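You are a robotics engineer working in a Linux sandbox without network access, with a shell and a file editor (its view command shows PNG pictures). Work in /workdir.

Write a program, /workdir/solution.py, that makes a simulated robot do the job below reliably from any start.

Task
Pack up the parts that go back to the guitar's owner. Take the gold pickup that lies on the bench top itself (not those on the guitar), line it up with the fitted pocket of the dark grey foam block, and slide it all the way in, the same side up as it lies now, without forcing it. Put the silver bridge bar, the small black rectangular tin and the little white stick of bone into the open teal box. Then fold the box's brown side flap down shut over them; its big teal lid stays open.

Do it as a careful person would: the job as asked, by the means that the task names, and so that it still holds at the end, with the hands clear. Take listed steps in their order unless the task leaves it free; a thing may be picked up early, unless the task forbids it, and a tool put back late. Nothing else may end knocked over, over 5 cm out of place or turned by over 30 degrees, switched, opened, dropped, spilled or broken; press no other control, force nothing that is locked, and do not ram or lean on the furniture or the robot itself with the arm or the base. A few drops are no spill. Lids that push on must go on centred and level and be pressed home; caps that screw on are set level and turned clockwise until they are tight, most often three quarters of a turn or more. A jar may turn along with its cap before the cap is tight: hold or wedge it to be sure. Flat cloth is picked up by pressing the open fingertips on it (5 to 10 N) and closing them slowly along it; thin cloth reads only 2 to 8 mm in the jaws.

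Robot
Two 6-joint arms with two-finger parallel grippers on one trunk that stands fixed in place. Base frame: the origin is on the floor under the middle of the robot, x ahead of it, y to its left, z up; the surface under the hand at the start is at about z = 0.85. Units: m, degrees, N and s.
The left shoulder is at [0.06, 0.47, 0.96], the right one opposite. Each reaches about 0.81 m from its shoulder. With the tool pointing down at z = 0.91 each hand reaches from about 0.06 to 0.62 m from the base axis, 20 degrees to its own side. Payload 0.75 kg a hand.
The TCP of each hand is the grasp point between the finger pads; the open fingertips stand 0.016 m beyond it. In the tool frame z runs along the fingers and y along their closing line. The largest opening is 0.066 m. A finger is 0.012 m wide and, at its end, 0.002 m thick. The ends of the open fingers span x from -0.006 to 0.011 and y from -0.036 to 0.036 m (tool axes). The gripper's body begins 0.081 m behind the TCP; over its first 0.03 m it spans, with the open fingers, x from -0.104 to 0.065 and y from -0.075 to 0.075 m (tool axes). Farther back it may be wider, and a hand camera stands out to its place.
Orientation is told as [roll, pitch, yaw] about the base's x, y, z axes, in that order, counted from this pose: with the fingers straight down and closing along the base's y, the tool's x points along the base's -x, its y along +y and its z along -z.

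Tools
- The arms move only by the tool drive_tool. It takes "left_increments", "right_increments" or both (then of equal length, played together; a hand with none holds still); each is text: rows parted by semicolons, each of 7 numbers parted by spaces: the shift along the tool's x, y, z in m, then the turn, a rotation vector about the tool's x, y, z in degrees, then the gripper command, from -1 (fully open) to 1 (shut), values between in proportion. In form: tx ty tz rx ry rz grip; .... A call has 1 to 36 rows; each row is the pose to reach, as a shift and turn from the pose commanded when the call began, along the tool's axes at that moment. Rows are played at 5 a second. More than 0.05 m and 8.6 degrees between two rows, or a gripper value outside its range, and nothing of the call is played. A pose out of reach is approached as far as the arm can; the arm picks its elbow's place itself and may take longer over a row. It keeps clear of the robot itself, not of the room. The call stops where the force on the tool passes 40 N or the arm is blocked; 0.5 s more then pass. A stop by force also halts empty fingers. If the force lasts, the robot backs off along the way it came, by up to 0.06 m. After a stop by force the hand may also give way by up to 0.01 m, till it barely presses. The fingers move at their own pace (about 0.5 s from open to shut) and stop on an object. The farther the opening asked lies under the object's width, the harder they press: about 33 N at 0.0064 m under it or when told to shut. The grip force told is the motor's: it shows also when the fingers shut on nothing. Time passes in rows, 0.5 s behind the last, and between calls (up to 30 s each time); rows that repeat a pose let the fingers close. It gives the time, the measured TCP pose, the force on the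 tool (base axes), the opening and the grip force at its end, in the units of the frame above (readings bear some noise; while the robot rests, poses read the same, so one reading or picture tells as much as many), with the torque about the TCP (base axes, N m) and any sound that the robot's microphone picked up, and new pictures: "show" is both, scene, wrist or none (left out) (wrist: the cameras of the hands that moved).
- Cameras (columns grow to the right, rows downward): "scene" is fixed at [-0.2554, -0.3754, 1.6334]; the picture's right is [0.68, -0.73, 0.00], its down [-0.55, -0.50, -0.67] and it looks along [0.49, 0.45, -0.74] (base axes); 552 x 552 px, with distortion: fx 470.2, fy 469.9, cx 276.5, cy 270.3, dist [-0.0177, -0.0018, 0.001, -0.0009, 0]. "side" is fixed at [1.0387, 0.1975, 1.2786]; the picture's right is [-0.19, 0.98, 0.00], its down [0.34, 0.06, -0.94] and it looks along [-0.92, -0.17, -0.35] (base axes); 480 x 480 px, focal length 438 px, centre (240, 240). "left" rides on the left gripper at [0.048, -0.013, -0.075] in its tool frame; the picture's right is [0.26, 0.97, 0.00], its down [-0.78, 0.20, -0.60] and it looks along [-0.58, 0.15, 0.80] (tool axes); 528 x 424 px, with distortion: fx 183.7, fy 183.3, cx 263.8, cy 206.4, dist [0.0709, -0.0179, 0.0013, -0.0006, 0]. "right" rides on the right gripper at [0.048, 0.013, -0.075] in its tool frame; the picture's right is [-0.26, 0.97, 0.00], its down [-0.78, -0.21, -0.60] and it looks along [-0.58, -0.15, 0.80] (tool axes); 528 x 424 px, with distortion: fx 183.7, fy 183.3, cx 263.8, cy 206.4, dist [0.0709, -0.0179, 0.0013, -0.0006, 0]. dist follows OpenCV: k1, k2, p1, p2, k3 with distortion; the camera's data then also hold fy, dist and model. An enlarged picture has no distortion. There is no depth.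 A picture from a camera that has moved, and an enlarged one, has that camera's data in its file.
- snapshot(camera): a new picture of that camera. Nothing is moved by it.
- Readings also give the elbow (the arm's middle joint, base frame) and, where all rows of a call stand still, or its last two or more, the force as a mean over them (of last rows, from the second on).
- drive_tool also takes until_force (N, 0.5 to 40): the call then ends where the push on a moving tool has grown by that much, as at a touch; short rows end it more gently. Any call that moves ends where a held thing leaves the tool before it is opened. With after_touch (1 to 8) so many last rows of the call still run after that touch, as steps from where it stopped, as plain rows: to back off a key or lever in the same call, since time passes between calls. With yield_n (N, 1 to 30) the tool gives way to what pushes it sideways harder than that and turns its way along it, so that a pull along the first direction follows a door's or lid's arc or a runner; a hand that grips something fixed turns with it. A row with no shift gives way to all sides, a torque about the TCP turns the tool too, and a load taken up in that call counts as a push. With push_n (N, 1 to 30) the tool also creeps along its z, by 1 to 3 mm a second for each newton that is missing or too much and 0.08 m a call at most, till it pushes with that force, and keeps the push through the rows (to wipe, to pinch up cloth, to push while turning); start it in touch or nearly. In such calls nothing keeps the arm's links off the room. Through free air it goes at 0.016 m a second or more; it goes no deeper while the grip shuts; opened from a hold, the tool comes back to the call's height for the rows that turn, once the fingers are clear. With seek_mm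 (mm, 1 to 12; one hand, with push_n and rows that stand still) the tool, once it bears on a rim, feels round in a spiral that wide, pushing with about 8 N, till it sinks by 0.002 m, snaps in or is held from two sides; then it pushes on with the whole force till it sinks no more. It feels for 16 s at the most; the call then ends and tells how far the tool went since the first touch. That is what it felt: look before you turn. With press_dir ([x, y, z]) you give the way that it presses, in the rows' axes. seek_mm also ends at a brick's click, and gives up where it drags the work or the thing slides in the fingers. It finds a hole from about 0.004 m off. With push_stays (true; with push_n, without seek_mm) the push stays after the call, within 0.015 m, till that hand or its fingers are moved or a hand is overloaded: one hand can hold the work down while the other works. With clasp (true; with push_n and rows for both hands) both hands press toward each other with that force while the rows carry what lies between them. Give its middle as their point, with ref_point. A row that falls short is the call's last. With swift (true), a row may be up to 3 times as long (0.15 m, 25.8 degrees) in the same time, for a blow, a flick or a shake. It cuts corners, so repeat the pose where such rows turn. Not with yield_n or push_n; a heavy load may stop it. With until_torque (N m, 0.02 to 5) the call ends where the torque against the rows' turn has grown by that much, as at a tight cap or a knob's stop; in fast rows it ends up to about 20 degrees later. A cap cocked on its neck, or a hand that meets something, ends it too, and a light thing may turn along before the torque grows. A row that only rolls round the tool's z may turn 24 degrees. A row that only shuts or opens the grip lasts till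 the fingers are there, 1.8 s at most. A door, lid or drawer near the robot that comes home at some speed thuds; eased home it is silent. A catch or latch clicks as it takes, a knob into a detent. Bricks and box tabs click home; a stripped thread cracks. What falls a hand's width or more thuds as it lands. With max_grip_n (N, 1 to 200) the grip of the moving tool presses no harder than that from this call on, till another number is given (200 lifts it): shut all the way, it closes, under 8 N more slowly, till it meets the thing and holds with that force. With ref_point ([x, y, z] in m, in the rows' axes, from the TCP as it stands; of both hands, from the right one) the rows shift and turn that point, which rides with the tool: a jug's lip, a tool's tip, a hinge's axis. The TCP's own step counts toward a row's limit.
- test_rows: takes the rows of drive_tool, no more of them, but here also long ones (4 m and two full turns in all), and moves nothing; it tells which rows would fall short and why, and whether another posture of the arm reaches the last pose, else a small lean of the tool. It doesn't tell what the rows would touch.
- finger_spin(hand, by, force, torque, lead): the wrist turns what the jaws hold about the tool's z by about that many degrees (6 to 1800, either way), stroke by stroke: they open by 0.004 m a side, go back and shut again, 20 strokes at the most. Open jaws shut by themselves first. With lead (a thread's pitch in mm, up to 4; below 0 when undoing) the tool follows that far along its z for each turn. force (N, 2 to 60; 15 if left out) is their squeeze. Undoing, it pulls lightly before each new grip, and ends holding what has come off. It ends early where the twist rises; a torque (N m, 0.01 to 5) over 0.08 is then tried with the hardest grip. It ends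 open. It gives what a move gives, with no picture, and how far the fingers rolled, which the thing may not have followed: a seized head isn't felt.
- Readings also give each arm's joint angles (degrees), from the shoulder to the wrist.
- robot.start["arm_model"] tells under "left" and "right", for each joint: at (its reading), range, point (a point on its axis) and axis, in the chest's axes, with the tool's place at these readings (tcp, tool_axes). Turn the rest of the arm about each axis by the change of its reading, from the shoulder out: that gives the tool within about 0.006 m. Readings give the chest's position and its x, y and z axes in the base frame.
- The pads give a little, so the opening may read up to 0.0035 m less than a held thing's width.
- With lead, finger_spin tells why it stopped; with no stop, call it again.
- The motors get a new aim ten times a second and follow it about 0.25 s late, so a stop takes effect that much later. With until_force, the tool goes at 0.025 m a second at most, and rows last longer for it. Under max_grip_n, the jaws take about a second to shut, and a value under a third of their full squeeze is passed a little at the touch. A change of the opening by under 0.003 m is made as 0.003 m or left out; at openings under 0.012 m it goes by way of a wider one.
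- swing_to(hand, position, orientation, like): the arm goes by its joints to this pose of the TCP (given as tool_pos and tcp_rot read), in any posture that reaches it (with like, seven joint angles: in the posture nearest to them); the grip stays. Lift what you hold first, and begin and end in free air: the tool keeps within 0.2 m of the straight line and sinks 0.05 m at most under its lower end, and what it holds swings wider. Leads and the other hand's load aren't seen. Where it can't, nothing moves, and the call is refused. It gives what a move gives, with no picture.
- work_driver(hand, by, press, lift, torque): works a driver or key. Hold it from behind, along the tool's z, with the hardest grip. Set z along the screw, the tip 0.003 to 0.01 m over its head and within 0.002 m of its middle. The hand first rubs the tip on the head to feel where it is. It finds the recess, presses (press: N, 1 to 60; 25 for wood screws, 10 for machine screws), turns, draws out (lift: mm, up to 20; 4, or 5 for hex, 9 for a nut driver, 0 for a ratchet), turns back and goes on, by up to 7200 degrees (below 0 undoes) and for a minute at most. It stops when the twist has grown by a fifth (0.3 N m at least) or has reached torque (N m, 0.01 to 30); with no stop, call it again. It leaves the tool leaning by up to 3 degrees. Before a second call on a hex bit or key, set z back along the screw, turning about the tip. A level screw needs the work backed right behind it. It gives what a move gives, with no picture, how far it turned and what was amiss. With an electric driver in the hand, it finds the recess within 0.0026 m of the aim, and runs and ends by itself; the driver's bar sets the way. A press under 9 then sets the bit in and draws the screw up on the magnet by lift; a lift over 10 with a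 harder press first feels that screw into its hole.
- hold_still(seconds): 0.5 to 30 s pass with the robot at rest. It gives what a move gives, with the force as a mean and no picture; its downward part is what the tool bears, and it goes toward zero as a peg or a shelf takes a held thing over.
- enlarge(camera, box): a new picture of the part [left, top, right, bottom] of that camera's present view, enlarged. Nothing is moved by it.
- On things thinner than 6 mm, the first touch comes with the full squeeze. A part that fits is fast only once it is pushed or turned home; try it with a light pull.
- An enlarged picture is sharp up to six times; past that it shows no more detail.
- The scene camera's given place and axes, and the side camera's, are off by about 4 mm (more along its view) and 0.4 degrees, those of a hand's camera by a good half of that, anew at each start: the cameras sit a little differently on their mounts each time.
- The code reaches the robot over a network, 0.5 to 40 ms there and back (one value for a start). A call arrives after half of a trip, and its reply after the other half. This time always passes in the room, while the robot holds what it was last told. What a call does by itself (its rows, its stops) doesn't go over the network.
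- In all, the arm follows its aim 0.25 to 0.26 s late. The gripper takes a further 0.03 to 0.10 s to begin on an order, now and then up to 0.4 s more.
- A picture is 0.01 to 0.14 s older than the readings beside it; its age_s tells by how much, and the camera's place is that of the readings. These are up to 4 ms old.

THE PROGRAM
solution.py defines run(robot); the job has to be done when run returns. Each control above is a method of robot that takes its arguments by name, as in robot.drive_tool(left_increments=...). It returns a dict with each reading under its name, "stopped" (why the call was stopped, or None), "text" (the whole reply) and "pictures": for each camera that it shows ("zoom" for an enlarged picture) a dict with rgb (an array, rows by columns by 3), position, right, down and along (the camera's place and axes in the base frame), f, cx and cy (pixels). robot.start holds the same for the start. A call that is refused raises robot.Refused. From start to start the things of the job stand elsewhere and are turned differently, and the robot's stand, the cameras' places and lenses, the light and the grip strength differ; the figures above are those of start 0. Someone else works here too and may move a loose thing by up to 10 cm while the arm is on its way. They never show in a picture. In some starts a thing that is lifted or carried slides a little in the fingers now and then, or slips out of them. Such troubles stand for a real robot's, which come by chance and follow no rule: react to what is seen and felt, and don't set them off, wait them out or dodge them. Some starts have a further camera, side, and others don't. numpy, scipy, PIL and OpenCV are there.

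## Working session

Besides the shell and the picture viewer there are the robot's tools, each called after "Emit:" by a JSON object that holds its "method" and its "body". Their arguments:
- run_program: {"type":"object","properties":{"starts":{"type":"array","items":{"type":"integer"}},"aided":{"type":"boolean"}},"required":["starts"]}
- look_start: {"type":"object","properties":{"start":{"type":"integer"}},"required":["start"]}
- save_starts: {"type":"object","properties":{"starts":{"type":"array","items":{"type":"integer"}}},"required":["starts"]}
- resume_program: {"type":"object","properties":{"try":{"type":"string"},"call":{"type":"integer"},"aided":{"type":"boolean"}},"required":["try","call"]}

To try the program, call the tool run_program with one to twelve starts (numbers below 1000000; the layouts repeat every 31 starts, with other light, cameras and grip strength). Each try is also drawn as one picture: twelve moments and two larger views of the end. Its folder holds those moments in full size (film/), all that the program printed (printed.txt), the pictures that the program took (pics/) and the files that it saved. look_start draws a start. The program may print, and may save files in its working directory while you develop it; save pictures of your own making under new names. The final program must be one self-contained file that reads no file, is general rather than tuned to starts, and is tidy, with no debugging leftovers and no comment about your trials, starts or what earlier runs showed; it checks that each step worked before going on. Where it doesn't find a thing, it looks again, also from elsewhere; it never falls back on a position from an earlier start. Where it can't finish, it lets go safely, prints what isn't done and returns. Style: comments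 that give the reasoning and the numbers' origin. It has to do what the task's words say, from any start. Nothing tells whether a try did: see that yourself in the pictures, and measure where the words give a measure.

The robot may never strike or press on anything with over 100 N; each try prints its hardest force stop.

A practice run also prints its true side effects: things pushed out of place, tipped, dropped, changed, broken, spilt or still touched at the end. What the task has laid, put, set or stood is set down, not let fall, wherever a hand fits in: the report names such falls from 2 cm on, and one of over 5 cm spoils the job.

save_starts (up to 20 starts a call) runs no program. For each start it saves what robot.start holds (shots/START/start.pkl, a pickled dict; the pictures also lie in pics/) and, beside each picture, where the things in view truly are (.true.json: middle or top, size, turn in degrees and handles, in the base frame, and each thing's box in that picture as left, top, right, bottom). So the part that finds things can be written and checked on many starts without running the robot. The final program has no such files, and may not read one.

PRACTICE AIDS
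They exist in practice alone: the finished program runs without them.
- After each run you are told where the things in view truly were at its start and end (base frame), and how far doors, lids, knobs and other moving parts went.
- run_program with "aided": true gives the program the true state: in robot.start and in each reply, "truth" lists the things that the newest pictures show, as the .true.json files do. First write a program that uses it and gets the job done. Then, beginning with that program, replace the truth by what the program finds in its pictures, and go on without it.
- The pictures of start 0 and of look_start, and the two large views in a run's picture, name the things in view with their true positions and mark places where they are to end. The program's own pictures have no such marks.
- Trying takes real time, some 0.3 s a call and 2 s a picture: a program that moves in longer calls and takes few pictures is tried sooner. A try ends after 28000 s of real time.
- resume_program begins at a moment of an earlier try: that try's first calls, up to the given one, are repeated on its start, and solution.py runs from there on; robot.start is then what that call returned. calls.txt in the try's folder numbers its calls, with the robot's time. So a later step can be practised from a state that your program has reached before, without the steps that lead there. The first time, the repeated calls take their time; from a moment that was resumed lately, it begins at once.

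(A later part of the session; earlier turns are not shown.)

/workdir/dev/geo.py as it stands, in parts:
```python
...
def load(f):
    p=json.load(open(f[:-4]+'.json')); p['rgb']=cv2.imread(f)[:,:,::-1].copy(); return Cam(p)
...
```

View /workdir/tmp/a.png

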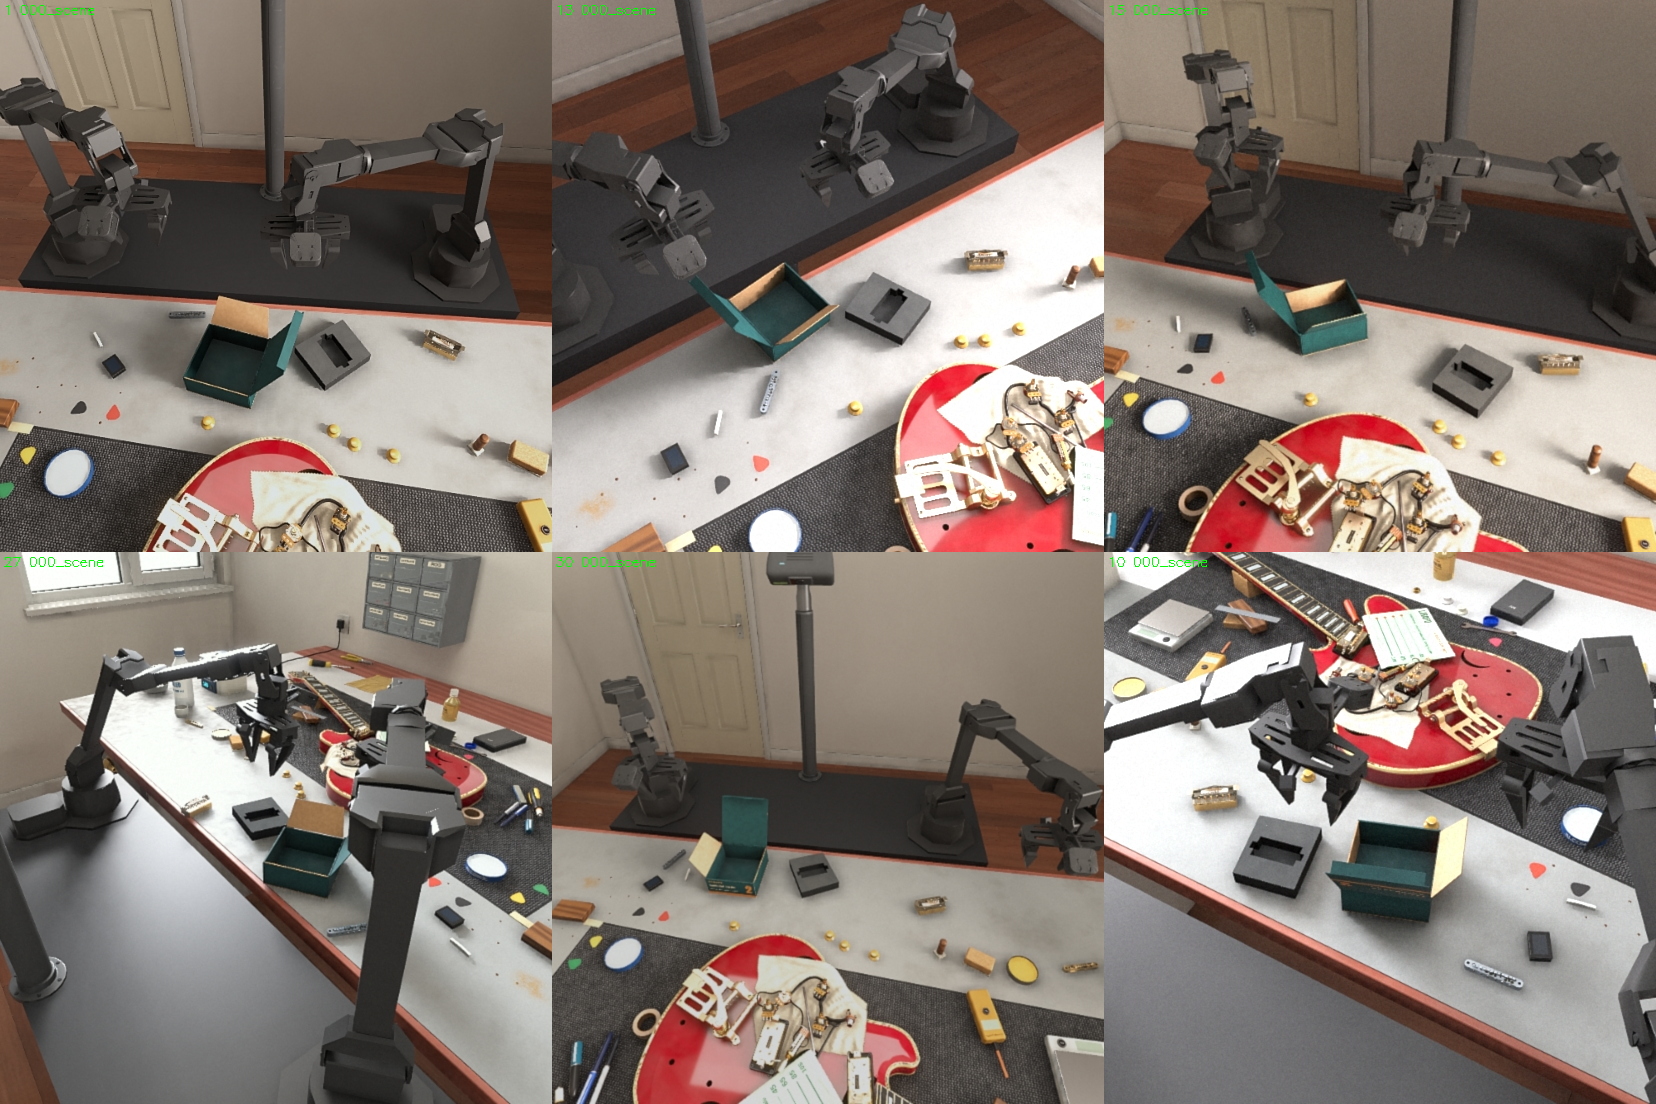

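```bash
mkdir -p /workdir/src; cd /workdir; cat > src/a_head.py <<'E'
import numpy as np
import cv2
from scipy.optimize import least_squares
from scipy.spatial.transform import Rotation

TABLE = 0.85  # height of the bench top
MM = 0.001
DEG = np.pi / 180


class Trouble(Exception):
    """A step did not work out; the text says why."""


# ----------------------------------------------------------------------------
# Poses are 4 x 4 matrices. Every helper also takes whole stacks of them.
# ----------------------------------------------------------------------------

def shift(x=0.0, y=0.0, z=0.0):
    x, y, z = np.broadcast_arrays(x, y, z)
    pose = np.tile(np.eye(4), x.shape + (1, 1))
    pose[..., 0, 3], pose[..., 1, 3], pose[..., 2, 3] = x, y, z
    return pose


def turn(axis, angle):
    i, j = {"x": (1, 2), "y": (2, 0), "z": (0, 1)}[axis]
    pose = np.tile(np.eye(4), np.shape(angle) + (1, 1))
    pose[..., i, i] = pose[..., j, j] = np.cos(angle)
    pose[..., j, i], pose[..., i, j] = np.sin(angle), -np.sin(angle)
    return pose


def flat(x, y, yaw, z=TABLE):
    """Pose of a thing that lies level."""
    return shift(x, y, z) @ turn("z", yaw)


def nudge(step):
    """Pose from three shifts and a rotation vector."""
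    pose = shift(*step[:3])
    pose[:3, :3] = Rotation.from_rotvec(step[3:]).as_matrix()
    return pose


def as_step(pose):
    """The reverse of nudge."""
    return np.r_[pose[:3, 3], Rotation.from_matrix(pose[:3, :3]).as_rotvec()]


def carry(pose, points):
    return points @ np.swapaxes(pose[..., :3, :3], -1, -2) + pose[..., None, :3, 3]


def yaw_of(pose):
    return np.arctan2(pose[..., 1, 0], pose[..., 0, 0])


def grid(*axes):
    """Every combination of the given values, as one flat array per axis."""
    return [a.ravel() for a in np.meshgrid(*axes, indexing="ij")]


inverse = np.linalg.inv
DOWN = turn("y", np.pi)  # the tool at roll, pitch, yaw = 0
E
cat > src/b_arm.py <<'E'


# ----------------------------------------------------------------------------
# The arm
# ----------------------------------------------------------------------------

class Arm:
    """One arm in joint angles: waist, shoulder, elbow, forearm roll, wrist, spin.

    The motors read some degrees beside the true angles. That offset is found
    with the hand camera (calibrate); every pose outside this class is a true one.
    """

    # The told ranges less a margin; elbow and wrist stay clear of straight,
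    # where the robot could flip into another posture.
    LOW = np.array([-150, -65, 14, -80, 14, -163]) * DEG
    HIGH = np.array([150, 76, 150, 80, 117, 163]) * DEG

    def __init__(self, robot, side):
        self.robot, self.side = robot, side
        model = robot.start["arm_model"][side]
        shoulder, elbow, wrist = np.array(model["point"])[[1, 3, 5]]
        self.shoulder = shoulder + robot.start["chest position"]
        self.links = [np.linalg.norm(d) for d in
                      (elbow - shoulder, wrist - elbow, model["tcp"] - wrist)]
        self.offset = np.zeros(8)  # six joint offsets; sag of shoulder and elbow
        self.opening = 0.066
        self.note(robot.start)
        self.command = self.motors.copy()
        # Friction lets a joint rest anywhere in a band around its command. The
        # half widths are first guesses and are learnt at each reversal; slack
        # tells where in the band the joint now is, from -1 to 1.
        self.band = np.array([0.2, 0.9, 0.55, 0.25, 0.25, 0.25]) * DEG
        self.slack = np.zeros(6)

    def frames(self, q):
        """Poses of the forearm (at the elbow) and of the tool."""
        q = np.moveaxis(q, -1, 0)
        forearm = (shift(*self.shoulder) @ turn("z", q[0]) @ turn("y", q[1])
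                   @ shift(z=self.links[0]) @ turn("y", q[2]))
        return forearm, (forearm @ shift(z=self.links[1]) @ turn("z", q[3])
                         @ turn("y", q[4]) @ turn("z", q[5]) @ shift(z=self.links[2]))

    def pose_at(self, q):
        return self.frames(q)[1]

    def joints_for(self, pose):
        """Closed-form inverse kinematics; too far a pose gives a straight elbow."""
        a, b, c = self.links
        x, y, z = np.moveaxis(pose[..., :3, 3] - c * pose[..., :3, 2] - self.shoulder, -1, 0)
        waist = np.arctan2(y, x)
        elbow = np.arccos(np.clip((x * x + y * y + z * z - a * a - b * b) / (2 * a * b), -1, 1))
        lean = np.arctan2(np.hypot(x, y), z) - np.arctan2(b * np.sin(elbow), a + b * np.cos(elbow))
        m = turn("y", -lean - elbow) @ turn("z", -waist) @ pose
        return np.stack([waist, lean, elbow, np.arctan2(m[..., 1, 2], m[..., 0, 2]),
                         np.arccos(np.clip(m[..., 2, 2], -1, 1)),
                         np.arctan2(m[..., 2, 1], -m[..., 2, 0])], -1)

    def error(self, q, offset=None):
        """True angles less motor angles. Sag grows with the link's lever."""
        offset = self.offset if offset is None else offset
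        fore = np.sin(q[..., 1] + q[..., 2])
        error = np.zeros_like(q) + offset[:6]
        error[..., 1] += offset[6] * (np.sin(q[..., 1]) + fore - 1.3)
        error[..., 2] += offset[7] * (fore - 0.9)
        return error

    def spare(self, q):
        """How far the joint nearest to a limit is from it; below 0 is out of reach."""
        motors = q - self.error(q)
        return np.minimum(motors - self.LOW, self.HIGH - motors).min(-1)

    @property
    def q(self):
        return self.motors + self.error(self.motors)

    @property
    def pose(self):
        return self.pose_at(self.q)

    def note(self, reply):
        self.read = shift(*reply[self.side + "_tool_pos"])
        self.read[:3, :3] = Rotation.from_euler(
            "xyz", reply[self.side + "_tcp_rot"], degrees=True).as_matrix() @ DOWN[:3, :3]
        self.motors = self.joints_for(self.read)
        self.width = reply[self.side + "_width"]

    def play(self, commands, **limits):
        """One drive_tool call through the given motor angles."""
        back = inverse(self.pose_at(self.command))
        steps = [as_step(back @ pose) for pose in self.pose_at(np.array(commands))]
        grip = np.clip(1 - self.opening / 0.033, -1, 1)
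        rows = "; ".join(" ".join(f"{v:.5f}" for v in (*s[:3], *s[3:] / DEG, grip)) for s in steps)
        reply = self.robot.drive_tool(**{self.side + "_increments": rows}, **limits)
        self.note(reply)
        self.command = commands[-1].copy()
        return reply

    def follow(self, path, stride=0.03, **limits):
        """Go through the true joint angles of path, leading each joint by its band."""
        path = np.vstack([self.q, path])
        fine = np.vstack([np.linspace(a, b, 40)[1:] for a, b in zip(path, path[1:])])
        fine = np.vstack([path[0], fine])
        poses = self.pose_at(fine)
        moved = np.linalg.norm(np.diff(poses[:, :3, 3], axis=0), axis=1) / stride
        turned = Rotation.from_matrix(
            (inverse(poses[:-1]) @ poses[1:])[:, :3, :3]).magnitude() / (7 * DEG)
        length = np.r_[0, np.cumsum(np.maximum(moved, turned) + 1e-9)]
        marks = np.linspace(0, length[-1], int(length[-1]) + 2)[1:]
        if len(marks) > 1:  # ease out, so that the joints do not coast past the end
            marks = np.r_[marks[:-1], marks[-1] - 0.4, marks[-1] - 0.1, marks[-1]]
        aims = np.stack([np.interp(marks, length, joint) for joint in fine.T], 1)
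        aims -= self.error(aims - self.error(aims))
        for part in np.array_split(aims, -(-len(aims) // 20)):  # 20 rows turn under 180 degrees
            before, commanded = self.motors, self.command
            slack, last, commands = self.slack, before, []
            for aim in part:
                slack = np.clip(slack + (aim - last) / (0.03 * DEG), -1, 1)
                commands.append(commanded + aim - before + 0.85 * self.band * (slack - self.slack))
                last = aim
            reply = self.play(commands, **limits)
            if reply["stopped"]:
                self.command, self.slack = self.motors.copy(), np.zeros(6)
                return False
            self.learn_slack(self.command - commanded, self.motors - before, slack)
        return True

    def learn_slack(self, asked, went, expected):
        moving = np.abs(went) > 0.08 * DEG
        taken = asked - went
        reversed_ = moving & (self.slack * expected < -0.9) & (np.abs(went) < 3 * DEG)
        self.band = np.where(reversed_, np.clip(0.7 * self.band + 0.15 * np.abs(taken),
                                                0.08 * DEG, 2 * DEG), self.band)
        self.slack = np.where(moving & (np.abs(expected) > 0.99), expected,
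                              np.clip(self.slack + taken / self.band, -1, 1))
E
cat > dev/p1.py <<'E'
import pickle
LOG=[]
def run(robot):
    np.set_printoptions(suppress=True,linewidth=200,precision=2)
    A=Arm(robot,'left'); play=A.play
    def lp(c,**k):
        r=play(c,**k); LOG.append((r['time'],A.command.copy(),A.motors.copy(),r['left_contact_force'])); return r
    A.play=lp
    def rep(tag,G):
        q=A.joints_for(G); print(tag,'mm',(A.pose[:3,3]-G[:3,3])*1000,'dq',(A.q-q)/DEG,'lag',(A.command-A.motors)/DEG,'band',A.band/DEG)
    try:
        A.follow([A.joints_for(shift(z=.04)@A.pose)])
        A.follow([A.joints_for(flat(.3,.4,0,1.1)@DOWN)])
        for x,y,yaw in [(.3,.38,0),(.42,.25,-50),(.33,.22,40)]:
            G=flat(x,y,yaw*DEG,.96)@DOWN
            A.follow([A.joints_for(G)]); rep('long',G)
            for k in range(3): A.follow([A.joints_for(G)]); rep('settle',G)
            for k in range(10):
                G=shift(z=-.003)@G; A.follow([A.joints_for(G)]); rep('funnel',G)
            for d in [(1,0),(0,1),(-2,0),(0,-2),(.5,.5)]:
                G=shift(d[0]*MM,d[1]*MM)@G
                for k in range(3): A.follow([A.joints_for(G)]); rep(str(d),G)
        # slow sweeps of each joint
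        for j in range(6):
            c0=A.command.copy(); b=[.2,.9,.55,.25,.25,.25][j]; out=[]
            for a in np.r_[np.linspace(0,2.5,11)[1:],np.linspace(2.5,-2.5,21)[1:],0]:
                c=c0.copy(); c[j]+=a*b*DEG; A.play([c]); out.append((A.motors[j]-c0[j])/DEG)
            print('sweep',j,b*.25,np.array(out))
    finally: pickle.dump(LOG,open('log.pkl','wb'))
    print('.\n'*40)
E
cat src/a_head.py src/b_arm.py dev/p1.py > solution.py; python3 - <<'E'
import pickle,numpy as np
exec(open('/workdir/solution.py').read())
class R: start=pickle.load(open('/workdir/shots/0/start.pkl','rb'))
for s in('left','right'):
    A=Arm(R,s); print(A.links,A.shoulder,A.motors/DEG,np.abs(A.pose-A.read).max())
E
```

```text
[np.float64(0.3058137668581975), np.float64(0.3000170161840825), np.float64(0.1997157480020041)] [0.06   0.47   0.9597] [-6.08444784e+01  3.27199574e+01  4.23267128e+01  3.14927629e-02
  1.05623460e+02 -6.08346035e+01] 1.1058877741157288e-16
[np.float64(0.30589805491372446), np.float64(0.30000884986946635), np.float64(0.19981131099114482)] [ 0.06   -0.47    0.9597] [ 3.98098387e+01  1.54817533e+01  7.21870953e+01 -5.22284116e-02
  9.28944233e+01  3.97060615e+01] 3.3306690738754696e-16
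```

Emit:
{"method": "run_program", "body": {"starts": [2,13], "aided": true}}

```text
start 2: the program ran to its end; ended at 213 s after 275 calls; force stops 0; side effects: none; picture: runs/008_start2/film.png
truly, at the start (base frame, m): new neck pickup middle [0.313, 0.28, 0.865], turned -53.0 degrees; foam tray pocket top [0.348, 0.118, 0.854], turned -127.0 degrees; nickel guitar bridge middle [0.334, -0.249, 0.857], turned -88.0 degrees; pickup box top [0.341, -0.05, 0.853], turned 90.0 degrees; pick tin middle [0.489, -0.204, 0.854], turned -25.0 degrees; bone nut blank middle [0.345, -0.325, 0.854], turned 21.0 degrees; box flap middle [0.342, -0.133, 0.932], turned to 126.0 degrees (shut 0.0, open 170.0); box lid middle [0.239, -0.051, 0.974], turned to 118.2 degrees (shut 0.0, open 175.0); pickup box middle [0.341, -0.05, 0.878], turned 90.0 degrees; foam tray middle [0.351, 0.117, 0.862], turned -127.0 degrees; gold control knob middle [0.552, -0.065, 0.857], turned -90.0 degrees; gold control knob middle [0.548, 0.172, 0.857], turned -90.0 degrees; pick tin lid middle [0.489, -0.205, 0.86], turned to -0.0 degrees (shut 0.0, open 120.0); gold control knob middle [0.57, 0.21, 0.857], turned -90.0 degrees; guitar pick middle [0.546, -0.25, 0.851], turned -80.0 degrees; guitar pick middle [0.546, -0.321, 0.851], turned 40.0 degrees
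truly, at the end (base frame, m): new neck pickup middle [0.313, 0.28, 0.865], turned -53.0 degrees; foam tray pocket top [0.348, 0.118, 0.854], turned -127.0 degrees; nickel guitar bridge middle [0.334, -0.249, 0.857], turned -88.0 degrees; pickup box top [0.341, -0.05, 0.853], turned 90.0 degrees; pick tin middle [0.489, -0.204, 0.854], turned -25.0 degrees; bone nut blank middle [0.345, -0.325, 0.854], turned 21.0 degrees; box flap middle [0.342, -0.133, 0.932], turned to 126.0 degrees (shut 0.0, open 170.0); foam tray middle [0.351, 0.117, 0.862], turned -127.0 degrees; gold control knob middle [0.548, 0.172, 0.857], turned -90.0 degrees; gold control knob middle [0.57, 0.21, 0.857], turned -90.0 degrees; box lid middle [0.239, -0.051, 0.974], turned to 118.2 degrees (shut 0.0, open 175.0); gold control knob middle [0.585, 0.28, 0.857], turned -90.0 degrees; pickup box middle [0.341, -0.05, 0.878], turned 90.0 degrees; felt oil dauber middle [0.56, 0.43, 0.877], turned -55.0 degrees; pick tin lid middle [0.489, -0.205, 0.86], turned to -0.0 degrees (shut 0.0, open 120.0); gold control knob middle [0.552, -0.065, 0.857], turned -90.0 degrees
truly, parts that move: box flap turns from 0 (shut) to 170 (open) degrees: 126 at the start, 126 to 126 on the way, 126 at the end; box lid turns from 0 (shut) to 175 (open) degrees: 118.2 at the start, 118.2 to 118.2 on the way, 118.2 at the end; pick tin lid turns from 0 (shut) to 120 (open) degrees: -0 at the start, -0 to -0 on the way, -0 at the end
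11 0.08 0.09]
(-2, 0) mm [-0.6 -0.7 -0.2] dq [-0.14  0.02  0.01  0.   -0.03 -0.14] lag [-0.1  -0.86  0.27  0.45 -0.35 -0.36] band [0.1  0.8  0.31 0.11 0.08 0.09]
(-2, 0) mm [-0.2  0.3 -0.2] dq [ 0.01 -0.05  0.1   0.   -0.06  0.01] lag [ 0.05 -0.81  0.06  0.45 -0.22 -0.22] band [0.09 0.8  0.31 0.11 0.08 0.08]
(0, -2) mm [-0.9  1.3 -0.2] dq [ 0.17 -0.3   0.44 -0.23 -0.22  0.16] lag [-0.27  0.81 -0.72  0.68  0.02 -0.52] band [0.09 0.8  0.31 0.11 0.08 0.11]
(0, -2) mm [ 0.6 -0.2  1.6] dq [ 0.01 -0.27  0.03  0.06 -0.17 -0.11] lag [-0.28  1.08 -0.75  0.8   0.19 -0.41] band [0.09 0.8  0.31 0.09 0.08 0.11]
(0, -2) mm [ 0.9 -0.7  0.7] dq [-0.07 -0.05 -0.08  0.18 -0.19  0.06] lag [-0.21  1.13 -0.67  0.48  0.38 -0.29] band [0.09 0.8  0.31 0.09 0.08 0.09]
(0.5, 0.5) mm [-0.5 -0.7 -1.8] dq [-0.05  0.35 -0.1  -0.17  0.07  0.33] lag [-0.01  0.78 -0.05  0.65  0.31 -0.62] band [0.09 0.8  0.31 0.09 0.08 0.09]
(0.5, 0.5) mm [ 0.3  1.  -2.3] dq [ 0.16  0.46 -0.14 -0.03  0.28 -0.13] lag [-0.17 -1.05  0.09  0.84 -0.11 -0.65] band [0.09 0.84 0.31 0.09 0.12 0.08]
(0.5, 0.5) mm [1.3 0.4 1.3] dq [ 0.14 -0.11 -0.13  0.08  0.02  0.11] lag [-0.47 -0.94  0.21  0.76 -0.13 -0.62] band [0.09 0.84 0.31 0.09 0.12 0.08]
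sweep 0 0.05 [ 0.46  0.47  0.46  0.45  0.46  0.46  0.48  0.5   0.5   0.53  0.55  0.57  0.57  0.57  0.59  0.59  0.51  0.41  0.42  0.41  0.24  0.24  0.18  0.17  0.11  0.1  -0.09 -0.1  -0.1  -0.15 -0.05]
sweep 1 0.225 [ 0.44  0.35  0.33  0.36  0.33  0.39  0.34  0.73  0.86  1.03  1.11  1.1   1.11  1.11  1.08  1.09  1.07  1.    0.9   0.65  0.61  0.21  0.21  0.12 -0.6  -0.63 -0.62 -1.   -1.2  -1.31 -1.35]
sweep 2 0.1375 [ 0.39  0.41  0.55  0.62  0.85  0.9   1.09  1.13  1.25  1.4   1.44  1.47  1.41  1.39  1.41  1.34  1.23  1.07  0.68  0.59  0.56  0.52  0.38  0.08 -0.08 -0.21 -0.34 -0.46 -0.49 -0.87 -0.01]
sweep 3 0.0625 [-0.55 -0.66 -0.66 -0.65 -0.54 -0.53 -0.42 -0.42 -0.42 -0.01  0.1   0.11  0.01  0.01 -0.2  -0.2  -0.2  -0.19 -0.19 -0.19 -0.62 -0.63 -0.63 -0.63 -0.63 -0.63 -1.05 -1.05 -1.05 -1.16 -0.62]
sweep 4 0.0625 [-0.19 -0.2  -0.22 -0.24 -0.24 -0.02 -0.01  0.09  0.08  0.08  0.2   0.2   0.2   0.22  0.22  0.23  0.11  0.12  0.14  0.14  0.13  0.13  0.15 -0.23 -0.23 -0.23 -0.23 -0.22 -0.21 -0.67 -0.66]
sweep 5 0.0625 [ 0.06  0.06  0.13  0.12  0.24  0.23  0.34  0.33  0.32  0.33  0.32  0.32  0.33  0.38  0.36  0.37  0.37  0.36  0.46  0.46  0.26  0.13  0.13  0.13  0.14  0.13  0.04 -0.16 -0.16 -0.15  0.25]
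.
.
.
.
.
.
.
.
.
.
.
.
.
.
.
.
.
.
.
.
.
.
.
.
.
.
.
.
.
.
.
.
.
.
.
.
.
.
.
.

start 13: the program ran to its end; ended at 205 s after 275 calls; force stops 0; side effects: none; picture: runs/008_start13/film.png
truly, at the start (base frame, m): new neck pickup middle [0.43, 0.276, 0.865], turned -119.0 degrees; foam tray pocket top [0.423, 0.048, 0.854], turned 112.0 degrees; nickel guitar bridge middle [0.447, -0.222, 0.857], turned 132.0 degrees; pickup box top [0.326, -0.129, 0.853], turned -172.0 degrees; pick tin middle [0.468, -0.414, 0.854], turned -2.0 degrees; bone nut blank middle [0.449, -0.325, 0.854], turned -39.0 degrees; box flap middle [0.408, -0.117, 0.932], turned to 126.0 degrees (shut 0.0, open 170.0); box lid middle [0.341, -0.231, 0.974], turned to 118.2 degrees (shut 0.0, open 175.0); foam tray middle [0.42, 0.046, 0.862], turned 112.0 degrees; pickup box middle [0.326, -0.129, 0.878], turned -172.0 degrees; pick tin lid middle [0.468, -0.415, 0.86], turned to -0.0 degrees (shut 0.0, open 120.0); gold control knob middle [0.548, 0.122, 0.857], turned -90.0 degrees; guitar pick middle [0.546, -0.3, 0.851], turned -80.0 degrees; gold control knob middle [0.552, -0.115, 0.857], turned -90.0 degrees; guitar pick middle [0.546, -0.371, 0.851], turned 40.0 degrees; gold control knob middle [0.57, 0.16, 0.857], turned -90.0 degrees
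truly, at the end (base frame, m): new neck pickup middle [0.43, 0.276, 0.865], turned -119.0 degrees; foam tray pocket top [0.423, 0.048, 0.854], turned 112.0 degrees; nickel guitar bridge middle [0.447, -0.222, 0.857], turned 132.0 degrees; pickup box top [0.326, -0.129, 0.853], turned -172.0 degrees; pick tin middle [0.468, -0.414, 0.854], turned -2.0 degrees; bone nut blank middle [0.449, -0.325, 0.854], turned -39.0 degrees; box flap middle [0.408, -0.117, 0.932], turned to 126.0 degrees (shut 0.0, open 170.0); box lid middle [0.341, -0.231, 0.974], turned to 118.2 degrees (shut 0.0, open 175.0); foam tray middle [0.42, 0.046, 0.862], turned 112.0 degrees; gold control knob middle [0.548, 0.122, 0.857], turned -90.0 degrees; gold control knob middle [0.57, 0.16, 0.857], turned -90.0 degrees; gold control knob middle [0.585, 0.23, 0.857], turned -90.0 degrees; felt oil dauber middle [0.56, 0.38, 0.877], turned -55.0 degrees; pickup box middle [0.326, -0.129, 0.878], turned -172.0 degrees; pick tin lid middle [0.468, -0.415, 0.86], turned to -0.0 degrees (shut 0.0, open 120.0); felt polishing block middle [0.575, 0.465, 0.864], turned -114.0 degrees
truly, parts that move: box flap turns from 0 (shut) to 170 (open) degrees: 126 at the start, 126 to 126 on the way, 126 at the end; box lid turns from 0 (shut) to 175 (open) degrees: 118.2 at the start, 118.2 to 118.2 on the way, 118.2 at the end; pick tin lid turns from 0 (shut) to 120 (open) degrees: -0 at the start, -0 to -0 on the way, -0 at the end; neck tone pot shaft turns from 0 (shut) to 300 (open) degrees: 95 at the start, 95 to 95 on the way, 95 at the end
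 0.11 0.09 0.13]
(-2, 0) mm [-1.2 -0.6 -0.4] dq [-0.3  -0.12  0.25  0.2  -0.25 -0.48] lag [-0.11  0.54 -0.7   0.32  0.54 -0.19] band [0.08 0.77 0.29 0.13 0.13 0.13]
(-2, 0) mm [-0.1 -0.2  1.9] dq [ 0.02 -0.13 -0.23 -0.11  0.37 -0.04] lag [ 0.    0.76 -0.47  0.43  0.17  0.07] band [0.08 0.77 0.29 0.13 0.13 0.13]
(0, -2) mm [0.5 0.5 1.2] dq [ 0.16 -0.08 -0.14 -0.11  0.24  0.01] lag [-0.3   0.84 -0.32  0.77 -0.28 -0.16] band [0.1  0.77 0.29 0.13 0.13 0.13]
(0, -2) mm [ 0.9 -0.9  0.3] dq [-0.16  0.11 -0.22  0.31 -0.04  0.11] lag [-0.14  0.72  0.39  0.46 -0.24 -0.27] band [0.1  0.77 0.29 0.13 0.13 0.13]
(0, -2) mm [-0.8 -0.1 -1.3] dq [-0.21  0.06  0.2   0.23 -0.18 -0.01] lag [ 0.25 -0.64  0.19 -0.    0.06 -0.26] band [0.1  0.77 0.29 0.16 0.13 0.13]
(0.5, 0.5) mm [-0.1  0.4 -1.5] dq [ 0.25  0.08  0.2  -0.43 -0.24  0.13] lag [-0.01 -0.87 -0.51  0.43  0.3  -0.18] band [0.1  0.77 0.29 0.16 0.13 0.1 ]
(0.5, 0.5) mm [1.5 0.9 0. ] dq [ 0.1   0.06 -0.08  0.33 -0.02 -0.03] lag [-0.28 -0.93 -0.43  0.38  0.32 -0.32] band [0.11 0.77 0.29 0.12 0.13 0.09]
(0.5, 0.5) mm [-0.7  0.2  0.5] dq [ 0.06 -0.14  0.08 -0.22  0.08  0.04] lag [-0.33 -0.8  -0.    0.39  0.23 -0.28] band [0.11 0.77 0.27 0.09 0.13 0.09]
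sweep 0 0.05 [ 0.3   0.3   0.29  0.31  0.31  0.38  0.42  0.43  0.56  0.56  0.56  0.59  0.58  0.58  0.59  0.58  0.59  0.58  0.34  0.34  0.32  0.15  0.14  0.14 -0.03 -0.05 -0.05 -0.06 -0.21 -0.23  0.03]
sweep 1 0.225 [ 0.27  0.28  0.27  0.27  0.26  0.32  0.29  0.49  0.76  0.96  1.02  1.03  1.07  1.07  1.06  1.06  1.05  1.05  1.01  0.86  0.62  0.55  0.27 -0.05 -0.36 -0.48 -0.89 -0.94 -1.26 -1.35 -0.95]
sweep 2 0.1375 [ 0.22  0.32  0.28  0.49  0.59  0.95  1.09  1.38  1.6   1.73  1.77  1.71  1.74  1.68  1.32  1.3   1.25  0.9   0.78  0.52  0.48  0.41  0.39 -0.15 -0.19 -0.41 -0.47 -0.69 -0.93 -0.89 -0.01]
sweep 3 0.0625 [-0.34 -0.34 -0.34 -0.36 -0.35 -0.35  0.21  0.21  0.21  0.22  0.22  0.22  0.22  0.22  0.22 -0.11 -0.1  -0.1  -0.1  -0.1  -0.1  -0.09 -0.21 -0.35 -0.35 -0.66 -0.77 -0.77 -0.77 -0.77 -0.65]
sweep 4 0.0625 [-0.2  -0.25 -0.27 -0.3   0.14  0.16  0.16  0.18  0.18  0.18  0.18  0.18  0.2   0.19  0.19  0.13  0.13  0.15  0.15  0.16 -0.34 -0.38 -0.4  -0.4  -0.4  -0.4  -0.4  -0.37 -0.35 -0.85 -0.81]
sweep 5 0.0625 [ 0.22  0.2   0.2   0.18  0.18  0.38  0.37  0.37  0.47  0.47  0.47  0.47  0.47  0.47  0.47  0.47  0.47  0.47  0.47  0.33  0.32  0.32 -0.27 -0.28 -0.28 -0.28 -0.29 -0.29 -0.29 -0.29  0.27]
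.
.
.
.
.
.
.
.
.
.
.
.
.
.
.
.
.
.
.
.
.
.
.
.
.
.
.
.
.
.
.
.
.
.
.
.
.
.
.
.
```

```bash
cd /workdir; head -60 runs/008_start2/printed.txt | cut -c1-130; grep -E "long|funnel" runs/008_start13/printed.txt | cut -c1-130
```

```text
long mm [ 0.1 -6.3  1.1] dq [-1.04  0.22 -0.42 -0.36 -0.03 -0.41] lag [-0.48  0.66  0.17  1.34  0.18 -1.12] band [0.2  0.9  0.55 0
settle mm [ 0.   0.8 -0.8] dq [-0.05  0.08  0.09  0.3  -0.06 -0.26] lag [-0.09 -0.95  0.08  1.04  0.47 -0.44] band [0.2  0.87 0.55
settle mm [0.1 1.  1.1] dq [ 0.48 -0.29  0.04 -0.36  0.02  0.51] lag [-0.58 -0.66 -0.89  0.98  0.63 -0.95] band [0.2  0.87 0.55 0.
settle mm [0.8 0.3 0.6] dq [ 0.07 -0.04 -0.08  0.08 -0.06 -0.16] lag [-0.98  0.86 -0.92  1.22  0.56 -1.26] band [0.2  0.84 0.55 0.
funnel mm [-0.9 -1.4  0.3] dq [-0.44 -0.07 -0.    0.1   0.1  -0.27] lag [-0.55  0.93  0.02  0.84  0.09 -0.58] band [0.2  0.84 0.53
funnel mm [ 0.3  0.2 -1. ] dq [ 0.21  0.07  0.14 -0.2  -0.28  0.19] lag [-0.42  0.86 -0.12  1.04  0.37 -0.77] band [0.16 0.84 0.53
funnel mm [-0.   0.3  0. ] dq [ 0.16  0.02 -0.02 -0.14  0.06  0.12] lag [-0.85  0.84 -0.11  1.46  0.31 -1.34] band [0.16 0.84 0.53
funnel mm [-0.5 -0.2  1.1] dq [-0.45 -0.05 -0.18  0.51  0.41 -0.74] lag [-0.41  0.88  0.08  0.95 -0.1  -0.6 ] band [0.16 0.84 0.53
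funnel mm [0.1 0.2 0.7] dq [ 0.02 -0.12 -0.04  0.04  0.06  0.41] lag [-0.16  1.    0.11  0.64 -0.16 -0.55] band [0.15 0.84 0.53 0.
funnel mm [-0.7  0.4 -0.4] dq [ 0.48 -0.05  0.13 -0.63  0.03  0.53] lag [-0.73  1.05 -0.02  1.26 -0.18 -1.42] band [0.15 0.84 0.53
funnel mm [ 0.9  0.6 -0.3] dq [-0.    0.07 -0.    0.28 -0.18 -0.13] lag [-0.73  0.98 -0.01  1.26  0.   -1.3 ] band [0.15 0.84 0.53
funnel mm [-0.3 -0.8 -0.2] dq [-0.02  0.04  0.01 -0.25 -0.02  0.59] lag [-0.69  0.94 -0.02  1.31  0.02 -1.43] band [0.15 0.84 0.53
funnel mm [0.5 0.4 0.4] dq [-0.01 -0.08 -0.01  0.18 -0.06 -0.39] lag [-0.61  1.02 -0.01  1.27  0.08 -1.39] band [0.15 0.84 0.53 0.
funnel mm [ 0.6  0.  -0.2] dq [-0.05  0.09 -0.04  0.14 -0.1  -0.42] lag [-0.53  0.93  0.03  0.99  0.19 -0.72] band [0.15 0.84 0.53
(1, 0) mm [ 0.3  0.  -0.6] dq [-0.04  0.35 -0.2   0.09  0.21  0.02] lag [-0.4   0.59 -0.66  0.9   0.4  -0.74] band [0.15 0.84 0.47
(1, 0) mm [-0.  -0.1 -0.2] dq [ 0.07 -0.14  0.18 -0.13 -0.29  0.23] lag [-0.48 -0.7  -0.04  1.03  0.35 -1.04] band [0.15 0.78 0.42
(1, 0) mm [-0.2 -0.7  0.4] dq [-0.27 -0.28  0.18  0.16 -0.28 -0.24] lag [-0.46  0.91 -0.94  1.01  0.89 -0.8 ] band [0.11 0.79 0.42
(0, 1) mm [-0.1  0.1  0.4] dq [ 0.09 -0.09 -0.   -0.11  0.05  0.33] lag [-0.36  0.99 -0.94  0.98  0.83 -0.88] band [0.09 0.79 0.42
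(0, 1) mm [ 0.1  0.3 -0.5] dq [ 0.22  0.21 -0.1  -0.22  0.13  0.42] lag [-0.74  0.78 -0.8   1.34  0.46 -1.5 ] band [0.12 0.79 0.42
(0, 1) mm [ 0.3  0.4 -0.3] dq [-0.08  0.19 -0.12  0.28  0.13 -0.21] lag [-0.65 -0.74 -0.08  1.06  0.33 -1.29] band [0.12 0.79 0.42
(-2, 0) mm [-0.5 -0.7  0.6] dq [ 0.03 -0.17  0.04 -0.32  0.03  0.08] lag [-0.69 -0.61 -0.12  1.19  0.3  -1.1 ] band [0.12 0.79 0.4
(-2, 0) mm [-0.2 -0.1  0.6] dq [-0.17 -0.19  0.05  0.18 -0.01 -0.35] lag [-0.52  0.91 -0.59  1.17  0.32 -0.91] band [0.12 0.79 0.4
(-2, 0) mm [ 1.  -0.3  0.5] dq [-0.09  0.11 -0.21  0.14  0.04 -0.25] lag [-0.23  0.84 -0.69  0.89  0.33 -0.36] band [0.13 0.79 0.4
(0, -2) mm [0.5 0.9 0. ] dq [ 0.23  0.03 -0.03 -0.   -0.    0.13] lag [-0.68  0.81  0.05  0.89  0.31 -0.84] band [0.15 0.79 0.42 0
(0, -2) mm [-1.  -1.2 -0.4] dq [-0.03  0.06  0.03 -0.43  0.08  0.17] lag [-0.65  0.12  0.11  1.32  0.23 -1.01] band [0.15 0.79 0.4
(0, -2) mm [-0.4  0.2 -0.7] dq [-0.04  0.07  0.08  0.06 -0.02 -0.06] lag [-0.49 -0.67 -0.35  1.39  0.25 -0.94] band [0.15 0.79 0.4
(0.5, 0.5) mm [ 0.5 -0.8  0.9] dq [-0.16 -0.01 -0.19  0.04  0.1  -0.17] lag [-0.21 -0.72 -0.45  1.22  0.25 -0.42] band [0.15 0.79 
(0.5, 0.5) mm [-1.6  0.7 -1.1] dq [-0.15 -0.03  0.27  0.24  0.06 -0.05] lag [-0.06 -0.56 -0.    0.98  0.19 -0.37] band [0.15 0.79 
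(0.5, 0.5) mm [-0.9  0.1  0.1] dq [-0.12 -0.15  0.13  0.1   0.06  0.13] lag [ 0.06  0.28 -0.74  0.88  0.13 -0.5 ] band [0.15 0.79 
long mm [ 0.4  2.4 -0.2] dq [ 0.23 -0.26  0.41  0.16 -0.31 -0.51] lag [-0.43  1.01 -1.16  0.71  0.7   0.01] band [0.15 0.79 0.37 0
settle mm [ 0.7 -0.7  0.7] dq [-0.    0.23 -0.47 -0.06  0.37  0.21] lag [-0.43  0.79 -0.69  0.77  0.33 -0.2 ] band [0.15 0.79 0.37
settle mm [ 0.6 -0.8 -2.1] dq [-0.02  0.36 -0.1  -0.06 -0.13  0.2 ] lag [-0.4  -0.9   0.03  0.98  0.2  -0.75] band [0.15 0.8  0.37
settle mm [ 0.3  0.4 -2.8] dq [-0.07  0.29  0.13  0.29 -0.2  -0.44] lag [-0.24 -1.19 -0.1   0.68  0.61 -0.3 ] band [0.15 0.8  0.37
funnel mm [-0.5 -0.3  0.3] dq [-0.01  0.1  -0.2  -0.13  0.36  0.22] lag [-0.13 -1.29  0.1   0.68  0.04 -0.18] band [0.15 0.8  0.37
funnel mm [-1.5  0.6 -0.6] dq [ 0.05 -0.02  0.15 -0.2   0.25  0.1 ] lag [-0.17 -0.03 -0.04  1.01 -0.21 -0.56] band [0.15 0.8  0.37
funnel mm [0.5 0.2 1.4] dq [ 0.1  -0.2   0.01 -0.1  -0.1   0.13] lag [-0.5   0.46 -0.05  1.11 -0.12 -0.69] band [0.15 0.8  0.37 0.
funnel mm [0.6 0.6 1.1] dq [ 0.05 -0.38  0.35  0.13 -0.53  0.01] lag [-0.55  0.84 -0.4   0.98  0.42 -0.7 ] band [0.15 0.8  0.37 0.
funnel mm [-0.4 -1.   0.4] dq [-0.13 -0.05 -0.01 -0.03 -0.04 -0.12] lag [-0.42  0.89 -0.39  0.87  0.49 -0.58] band [0.15 0.8  0.37
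funnel mm [0.2 0.2 0.5] dq [ 0.08  0.2  -0.4  -0.1   0.54  0.11] lag [-0.24  0.69  0.01  1.05 -0.12 -0.4 ] band [0.14 0.8  0.37 0.
funnel mm [0.5 0.3 0.6] dq [ 0.03 -0.01 -0.11  0.1   0.09 -0.01] lag [-0.49  0.11  0.12  0.95 -0.2  -0.65] band [0.14 0.8  0.37 0.
funnel mm [-0.7 -0.6  0.4] dq [-0.15 -0.15  0.15  0.07 -0.12 -0.07] lag [-0.36  0.76 -0.03  0.74 -0.08 -0.55] band [0.14 0.8  0.37
funnel mm [-0.5 -0.7  1.3] dq [-0.16 -0.31  0.2   0.1  -0.24 -0.2 ] lag [ 0.03  1.07 -0.23  0.64  0.15 -0.2 ] band [0.14 0.8  0.37
funnel mm [ 0.3  0.8 -0.4] dq [ 0.11 -0.    0.09 -0.   -0.08  0.21] lag [-0.08  1.07 -0.31  0.64  0.24 -0.42] band [0.14 0.8  0.37
(1, 0) mm [ 0.3  0.6 -0.3] dq [ 0.15  0.17 -0.19 -0.13  0.28  0.19] lag [-0.4   0.9  -0.74  0.78  0.18 -0.85] band [0.14 0.8  0.32
(1, 0) mm [ 0.8  0.4 -0.2] dq [ 0.18  0.2  -0.25 -0.17  0.22  0.23] lag [-0.57 -0.66  0.05  1.08 -0.2  -1.08] band [0.14 0.8  0.32
(1, 0) mm [ 0.2 -0.5 -0.2] dq [ 0.03  0.19 -0.24 -0.17  0.21  0.09] lag [-0.6  -0.89  0.3   1.25 -0.42 -1.17] band [0.14 0.8  0.32
(0, 1) mm [ 0.3  0.  -2.9] dq [-0.1   0.31  0.12  0.27 -0.31 -0.49] lag [-0.27 -1.2   0.17  0.98 -0.11 -0.56] band [0.14 0.8  0.32
(0, 1) mm [-0.8 -0.  -0.8] dq [-0.09  0.05  0.09  0.07  0.05 -0.21] lag [-0.19 -1.25 -0.46  0.77  0.01 -0.35] band [0.14 0.8  0.32
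(0, 1) mm [ 0.  -0.1  1.5] dq [-0.03 -0.22  0.03  0.03 -0.03  0.06] lag [-0.16 -1.02 -0.5   0.74 -0.09 -0.41] band [0.14 0.8  0.32
(-2, 0) mm [ 0.1 -1.  -0.3] dq [-0.14  0.05 -0.01  0.07 -0.16 -0.06] lag [-0.25 -1.07  0.06  0.67  0.01 -0.59] band [0.11 0.8  0.3
(-2, 0) mm [-0.5 -0.5 -0.5] dq [-0.05  0.02  0.07 -0.1  -0.06 -0.01] lag [-0.02 -1.09 -0.01  0.77  0.22 -0.36] band [0.11 0.8  0.3
(-2, 0) mm [0.  0.3 0.8] dq [ 0.05 -0.14  0.04 -0.03  0.    0.06] lag [-0.07 -0.96 -0.52  0.96  0.22 -0.41] band [0.11 0.8  0.31 0
(0, -2) mm [-0.6  1.3  0.9] dq [ 0.12 -0.33  0.31 -0.03 -0.07  0.13] lag [-0.38  0.74 -0.86  0.99  0.29 -0.69] band [0.12 0.8  0.3
(0, -2) mm [ 1.4 -0.3  1.2] dq [ 0.09  0.05 -0.31 -0.07  0.08  0.12] lag [-0.48  0.69 -0.55  1.06  0.21 -0.81] band [0.12 0.8  0.3
(0, -2) mm [-0.3 -0.1 -0.4] dq [-0.03 -0.01  0.1   0.   -0.09 -0.03] lag [-0.44 -0.33 -0.12  1.06  0.14 -0.78] band [0.12 0.8  0.2
(0.5, 0.5) mm [-0.1  0.3 -0.9] dq [-0.12  0.02  0.16  0.34 -0.18 -0.14] lag [-0.11  0.52 -0.76  0.72  0.46 -0.43] band [0.12 0.8  
(0.5, 0.5) mm [-0.5 -0.5 -0.8] dq [-0.    0.06  0.07 -0.2  -0.07 -0.03] lag [-0.11  0.12 -0.83  0.78  0.52 -0.4 ] band [0.12 0.8  
(0.5, 0.5) mm [ 1.1 -0.5  1.4] dq [ 0.09  0.03 -0.32 -0.17  0.14 -0.05] lag [-0.2  -0.79 -0.5   1.08  0.39 -0.35] band [0.12 0.8  
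long mm [1.5 0.5 0.9] dq [-0.09 -0.09 -0.07  0.6  -0.12 -0.18] lag [-0.32 -0.81  0.04  0.48  0.51 -0.38] band [0.12 0.8  0.28 0.08
settle mm [-0.8  1.5 -0.8] dq [ 0.07 -0.12  0.31  0.03  0.    0.16] lag [-0.18  0.67 -0.27  0.31  0.5  -0.33] band [0.11 0.8  0.28
long mm [-0.9 -1.6 -0.7] dq [-0.25  0.16 -0.01 -0.21  0.09  0.32] lag [-0.92  0.83  0.2   1.44 -0.33 -1.32] band [0.2  0.9  0.55 0
funnel mm [ 0.4 -0.1 -0.2] dq [-0.09  0.06 -0.01  0.14 -0.1  -0.24] lag [-0.71  0.97  0.    1.1  -0.07 -1.16] band [0.2  0.79 0.47
funnel mm [ 0.  -0.3  0.2] dq [ 0.14  0.08 -0.12 -0.28  0.15  0.14] lag [-0.5   0.88  0.12  0.96 -0.22 -0.9 ] band [0.17 0.79 0.47
funnel mm [ 0.3 -0.5 -0. ] dq [-0.09 -0.12  0.12  0.01 -0.31 -0.3 ] lag [-0.7   1.01  0.01  1.27  0.09 -0.94] band [0.15 0.79 0.47
funnel mm [ 0.2 -0.3  0.1] dq [ 0.01  0.17 -0.18 -0.08  0.2   0.24] lag [-0.46  0.83  0.19  1.28 -0.11 -0.93] band [0.14 0.79 0.47
funnel mm [-0.2  0.7 -0.7] dq [-0.04 -0.04  0.18  0.24 -0.17 -0.44] lag [-0.44  0.87  0.01  1.03  0.06 -0.67] band [0.14 0.79 0.47
funnel mm [-0.3 -0.6  0.4] dq [-0.02  0.05 -0.13 -0.18  0.23  0.35] lag [-0.42  0.82  0.14  0.9  -0.18 -0.83] band [0.14 0.79 0.47
funnel mm [-0.1  0.4 -0.1] dq [ 0.02 -0.16  0.17  0.08 -0.2  -0.31] lag [-0.44  0.98 -0.03  1.07  0.02 -0.69] band [0.14 0.79 0.47
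funnel mm [-0.2  0.3  0. ] dq [-0.05 -0.1   0.09  0.14 -0.05 -0.22] lag [-0.47  1.07 -0.12  0.71  0.07 -0.32] band [0.14 0.79 0.47
funnel mm [ 0.1 -1.6  0. ] dq [-0.13  0.2  -0.2  -0.29  0.11  0.4 ] lag [-0.3   0.87  0.07  1.   -0.03 -0.72] band [0.14 0.79 0.47
funnel mm [ 0.1 -0.4 -0.1] dq [-0.03 -0.03  0.05 -0.07 -0.15  0.1 ] lag [-0.27  0.9   0.02  1.28  0.11 -1.02] band [0.14 0.79 0.47
long mm [0.5 0.5 0.5] dq [-0.19 -0.25  0.27  0.63 -0.42 -0.86] lag [-0.46  0.97 -0.83  0.71  0.47 -0.13] band [0.08 0.77 0.35 0.12
funnel mm [-0.4  1.1  0.3] dq [ 0.13 -0.1   0.09 -0.06  0.14  0.35] lag [-0.17  0.24  0.06  0.73 -0.09 -0.47] band [0.08 0.77 0.35
funnel mm [0.6 0.3 1. ] dq [ 0.12  0.03 -0.25 -0.1   0.25  0.05] lag [-0.31  0.81  0.31  0.82 -0.34 -0.7 ] band [0.08 0.77 0.35 0.
funnel mm [1.  0.4 0.9] dq [ 0.16  0.09 -0.31 -0.1   0.25 -0.11] lag [-0.47  0.72  0.62  0.92 -0.59 -0.59] band [0.08 0.77 0.35 0.
funnel mm [-0.4  0.  -1. ] dq [-0.16 -0.07  0.3   0.3  -0.33 -0.15] lag [-0.31  0.78  0.32  0.63 -0.26 -0.25] band [0.08 0.77 0.35
funnel mm [-1.  -1.3 -0.2] dq [-0.19 -0.14  0.25 -0.07 -0.3  -0.07] lag [ 0.02  0.92  0.08  0.48  0.03 -0.18] band [0.08 0.77 0.35
funnel mm [-0.2  0.2 -0.7] dq [ 0.02  0.13 -0.05 -0.03  0.14  0.13] lag [-0.    0.79  0.13  0.7  -0.11 -0.31] band [0.08 0.77 0.35
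funnel mm [ 0.2 -0.4  0.6] dq [-0.02  0.17 -0.37 -0.03  0.42 -0.11] lag [-0.04  0.62  0.5   0.73 -0.54 -0.39] band [0.08 0.77 0.35
funnel mm [-0.   1.1 -0.3] dq [ 0.17 -0.06  0.16 -0.1  -0.06  0.11] lag [-0.18  0.69  0.35  0.83 -0.48 -0.35] band [0.08 0.77 0.35
funnel mm [ 0.6  0.8 -0.4] dq [ 0.16  0.12 -0.1  -0.07  0.11  0.09] lag [-0.48  0.56  0.45  0.9  -0.58 -0.57] band [0.08 0.77 0.35
funnel mm [ 0.3  0.3 -0.9] dq [ 0.09 -0.04  0.25 -0.07 -0.39  0.01] lag [-0.57  0.61  0.2   0.97 -0.19 -0.58] band [0.08 0.77 0.35
long mm [ 0.5  0.4 -0.8] dq [ 0.15  0.07  0.07 -0.1  -0.13  0.29] lag [-0.36 -0.64 -0.06  0.44  0.21 -0.66] band [0.08 0.77 0.29 0
funnel mm [-0.8 -0.3  1.4] dq [-0.04 -0.33  0.14 -0.15 -0.1   0.1 ] lag [ 0.13  1.01 -0.06  0.42  0.14 -0.25] band [0.08 0.77 0.29
funnel mm [0.3 0.9 0.8] dq [ 0.19 -0.11 -0.02 -0.11  0.14  0.12] lag [-0.06  1.12 -0.04  0.52  0.   -0.37] band [0.08 0.77 0.29 0.
funnel mm [ 0.9 -0.3  0.7] dq [ 0.12  0.05 -0.21 -0.12  0.07 -0.04] lag [-0.32  1.07  0.17  0.64 -0.07 -0.33] band [0.08 0.77 0.29
funnel mm [ 0.6  0.7 -0.2] dq [ 0.02  0.11 -0.11  0.24  0.17 -0.06] lag [-0.34  0.95  0.28  0.4  -0.24 -0.14] band [0.08 0.77 0.29
funnel mm [-0.4  0.2 -0.2] dq [-0.02 -0.06  0.12 -0.   -0.06  0.28] lag [-0.32  1.01  0.16  0.27 -0.18 -0.37] band [0.08 0.77 0.29
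funnel mm [-0.2 -0.1  0.4] dq [-0.02 -0.16  0.13 -0.03 -0.17 -0.21] lag [-0.26  1.18  0.03  0.29 -0.01 -0.37] band [0.08 0.77 0.29
funnel mm [-0.2 -0.3  0.3] dq [-0.01  0.06 -0.14 -0.09  0.19 -0.17] lag [-0.21  1.12  0.16  0.45 -0.2  -0.05] band [0.08 0.77 0.29
funnel mm [-0.  -0.6  0.7] dq [-0.06 -0.04 -0.09 -0.01  0.03 -0.06] lag [-0.13  1.16  0.26  0.46 -0.23  0.  ] band [0.08 0.77 0.29
funnel mm [-0.6 -0.3 -0.4] dq [-0.09 -0.07  0.18 -0.01 -0.21  0.11] lag [-0.03  1.23  0.08  0.47 -0.02 -0.11] band [0.08 0.77 0.29
funnel mm [-0.1 -0.4 -0.6] dq [-0.02  0.21 -0.15 -0.08  0.16  0.22] lag [-0.02  1.02  0.23  0.55 -0.18 -0.48] band [0.08 0.77 0.29
```

```bash
cd /workdir; python3 - <<'E'
import pickle,numpy as np
exec(open('/workdir/solution.py').read())
np.set_printoptions(suppress=True,linewidth=200,precision=2)
class R: start=pickle.load(open('/workdir/shots/2/start.pkl','rb'))
A=Arm(R,'left'); L=pickle.load(open('runs/008_start2/log.pkl','rb')); L=L[-186:]
import matplotlib; matplotlib.use('Agg'); import matplotlib.pyplot as plt
C=np.array([l[1] for l in L]); M=np.array([l[2] for l in L]); 
f,ax=plt.subplots(6,1,figsize=(16,12))
for j in range(6):
    ax[j].plot((C[:,j]-C[0,j])/DEG,'k'); ax[j].plot((M[:,j]-M[0,j])/DEG,'r.-'); ax[j].grid()
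plt.tight_layout(); plt.savefig('tmp/a.png',dpi=90)
E
```

```text
Traceback (most recent call last):
  File "<stdin>", line 6, in <module>
ModuleNotFoundError: No module named 'matplotlib'
```

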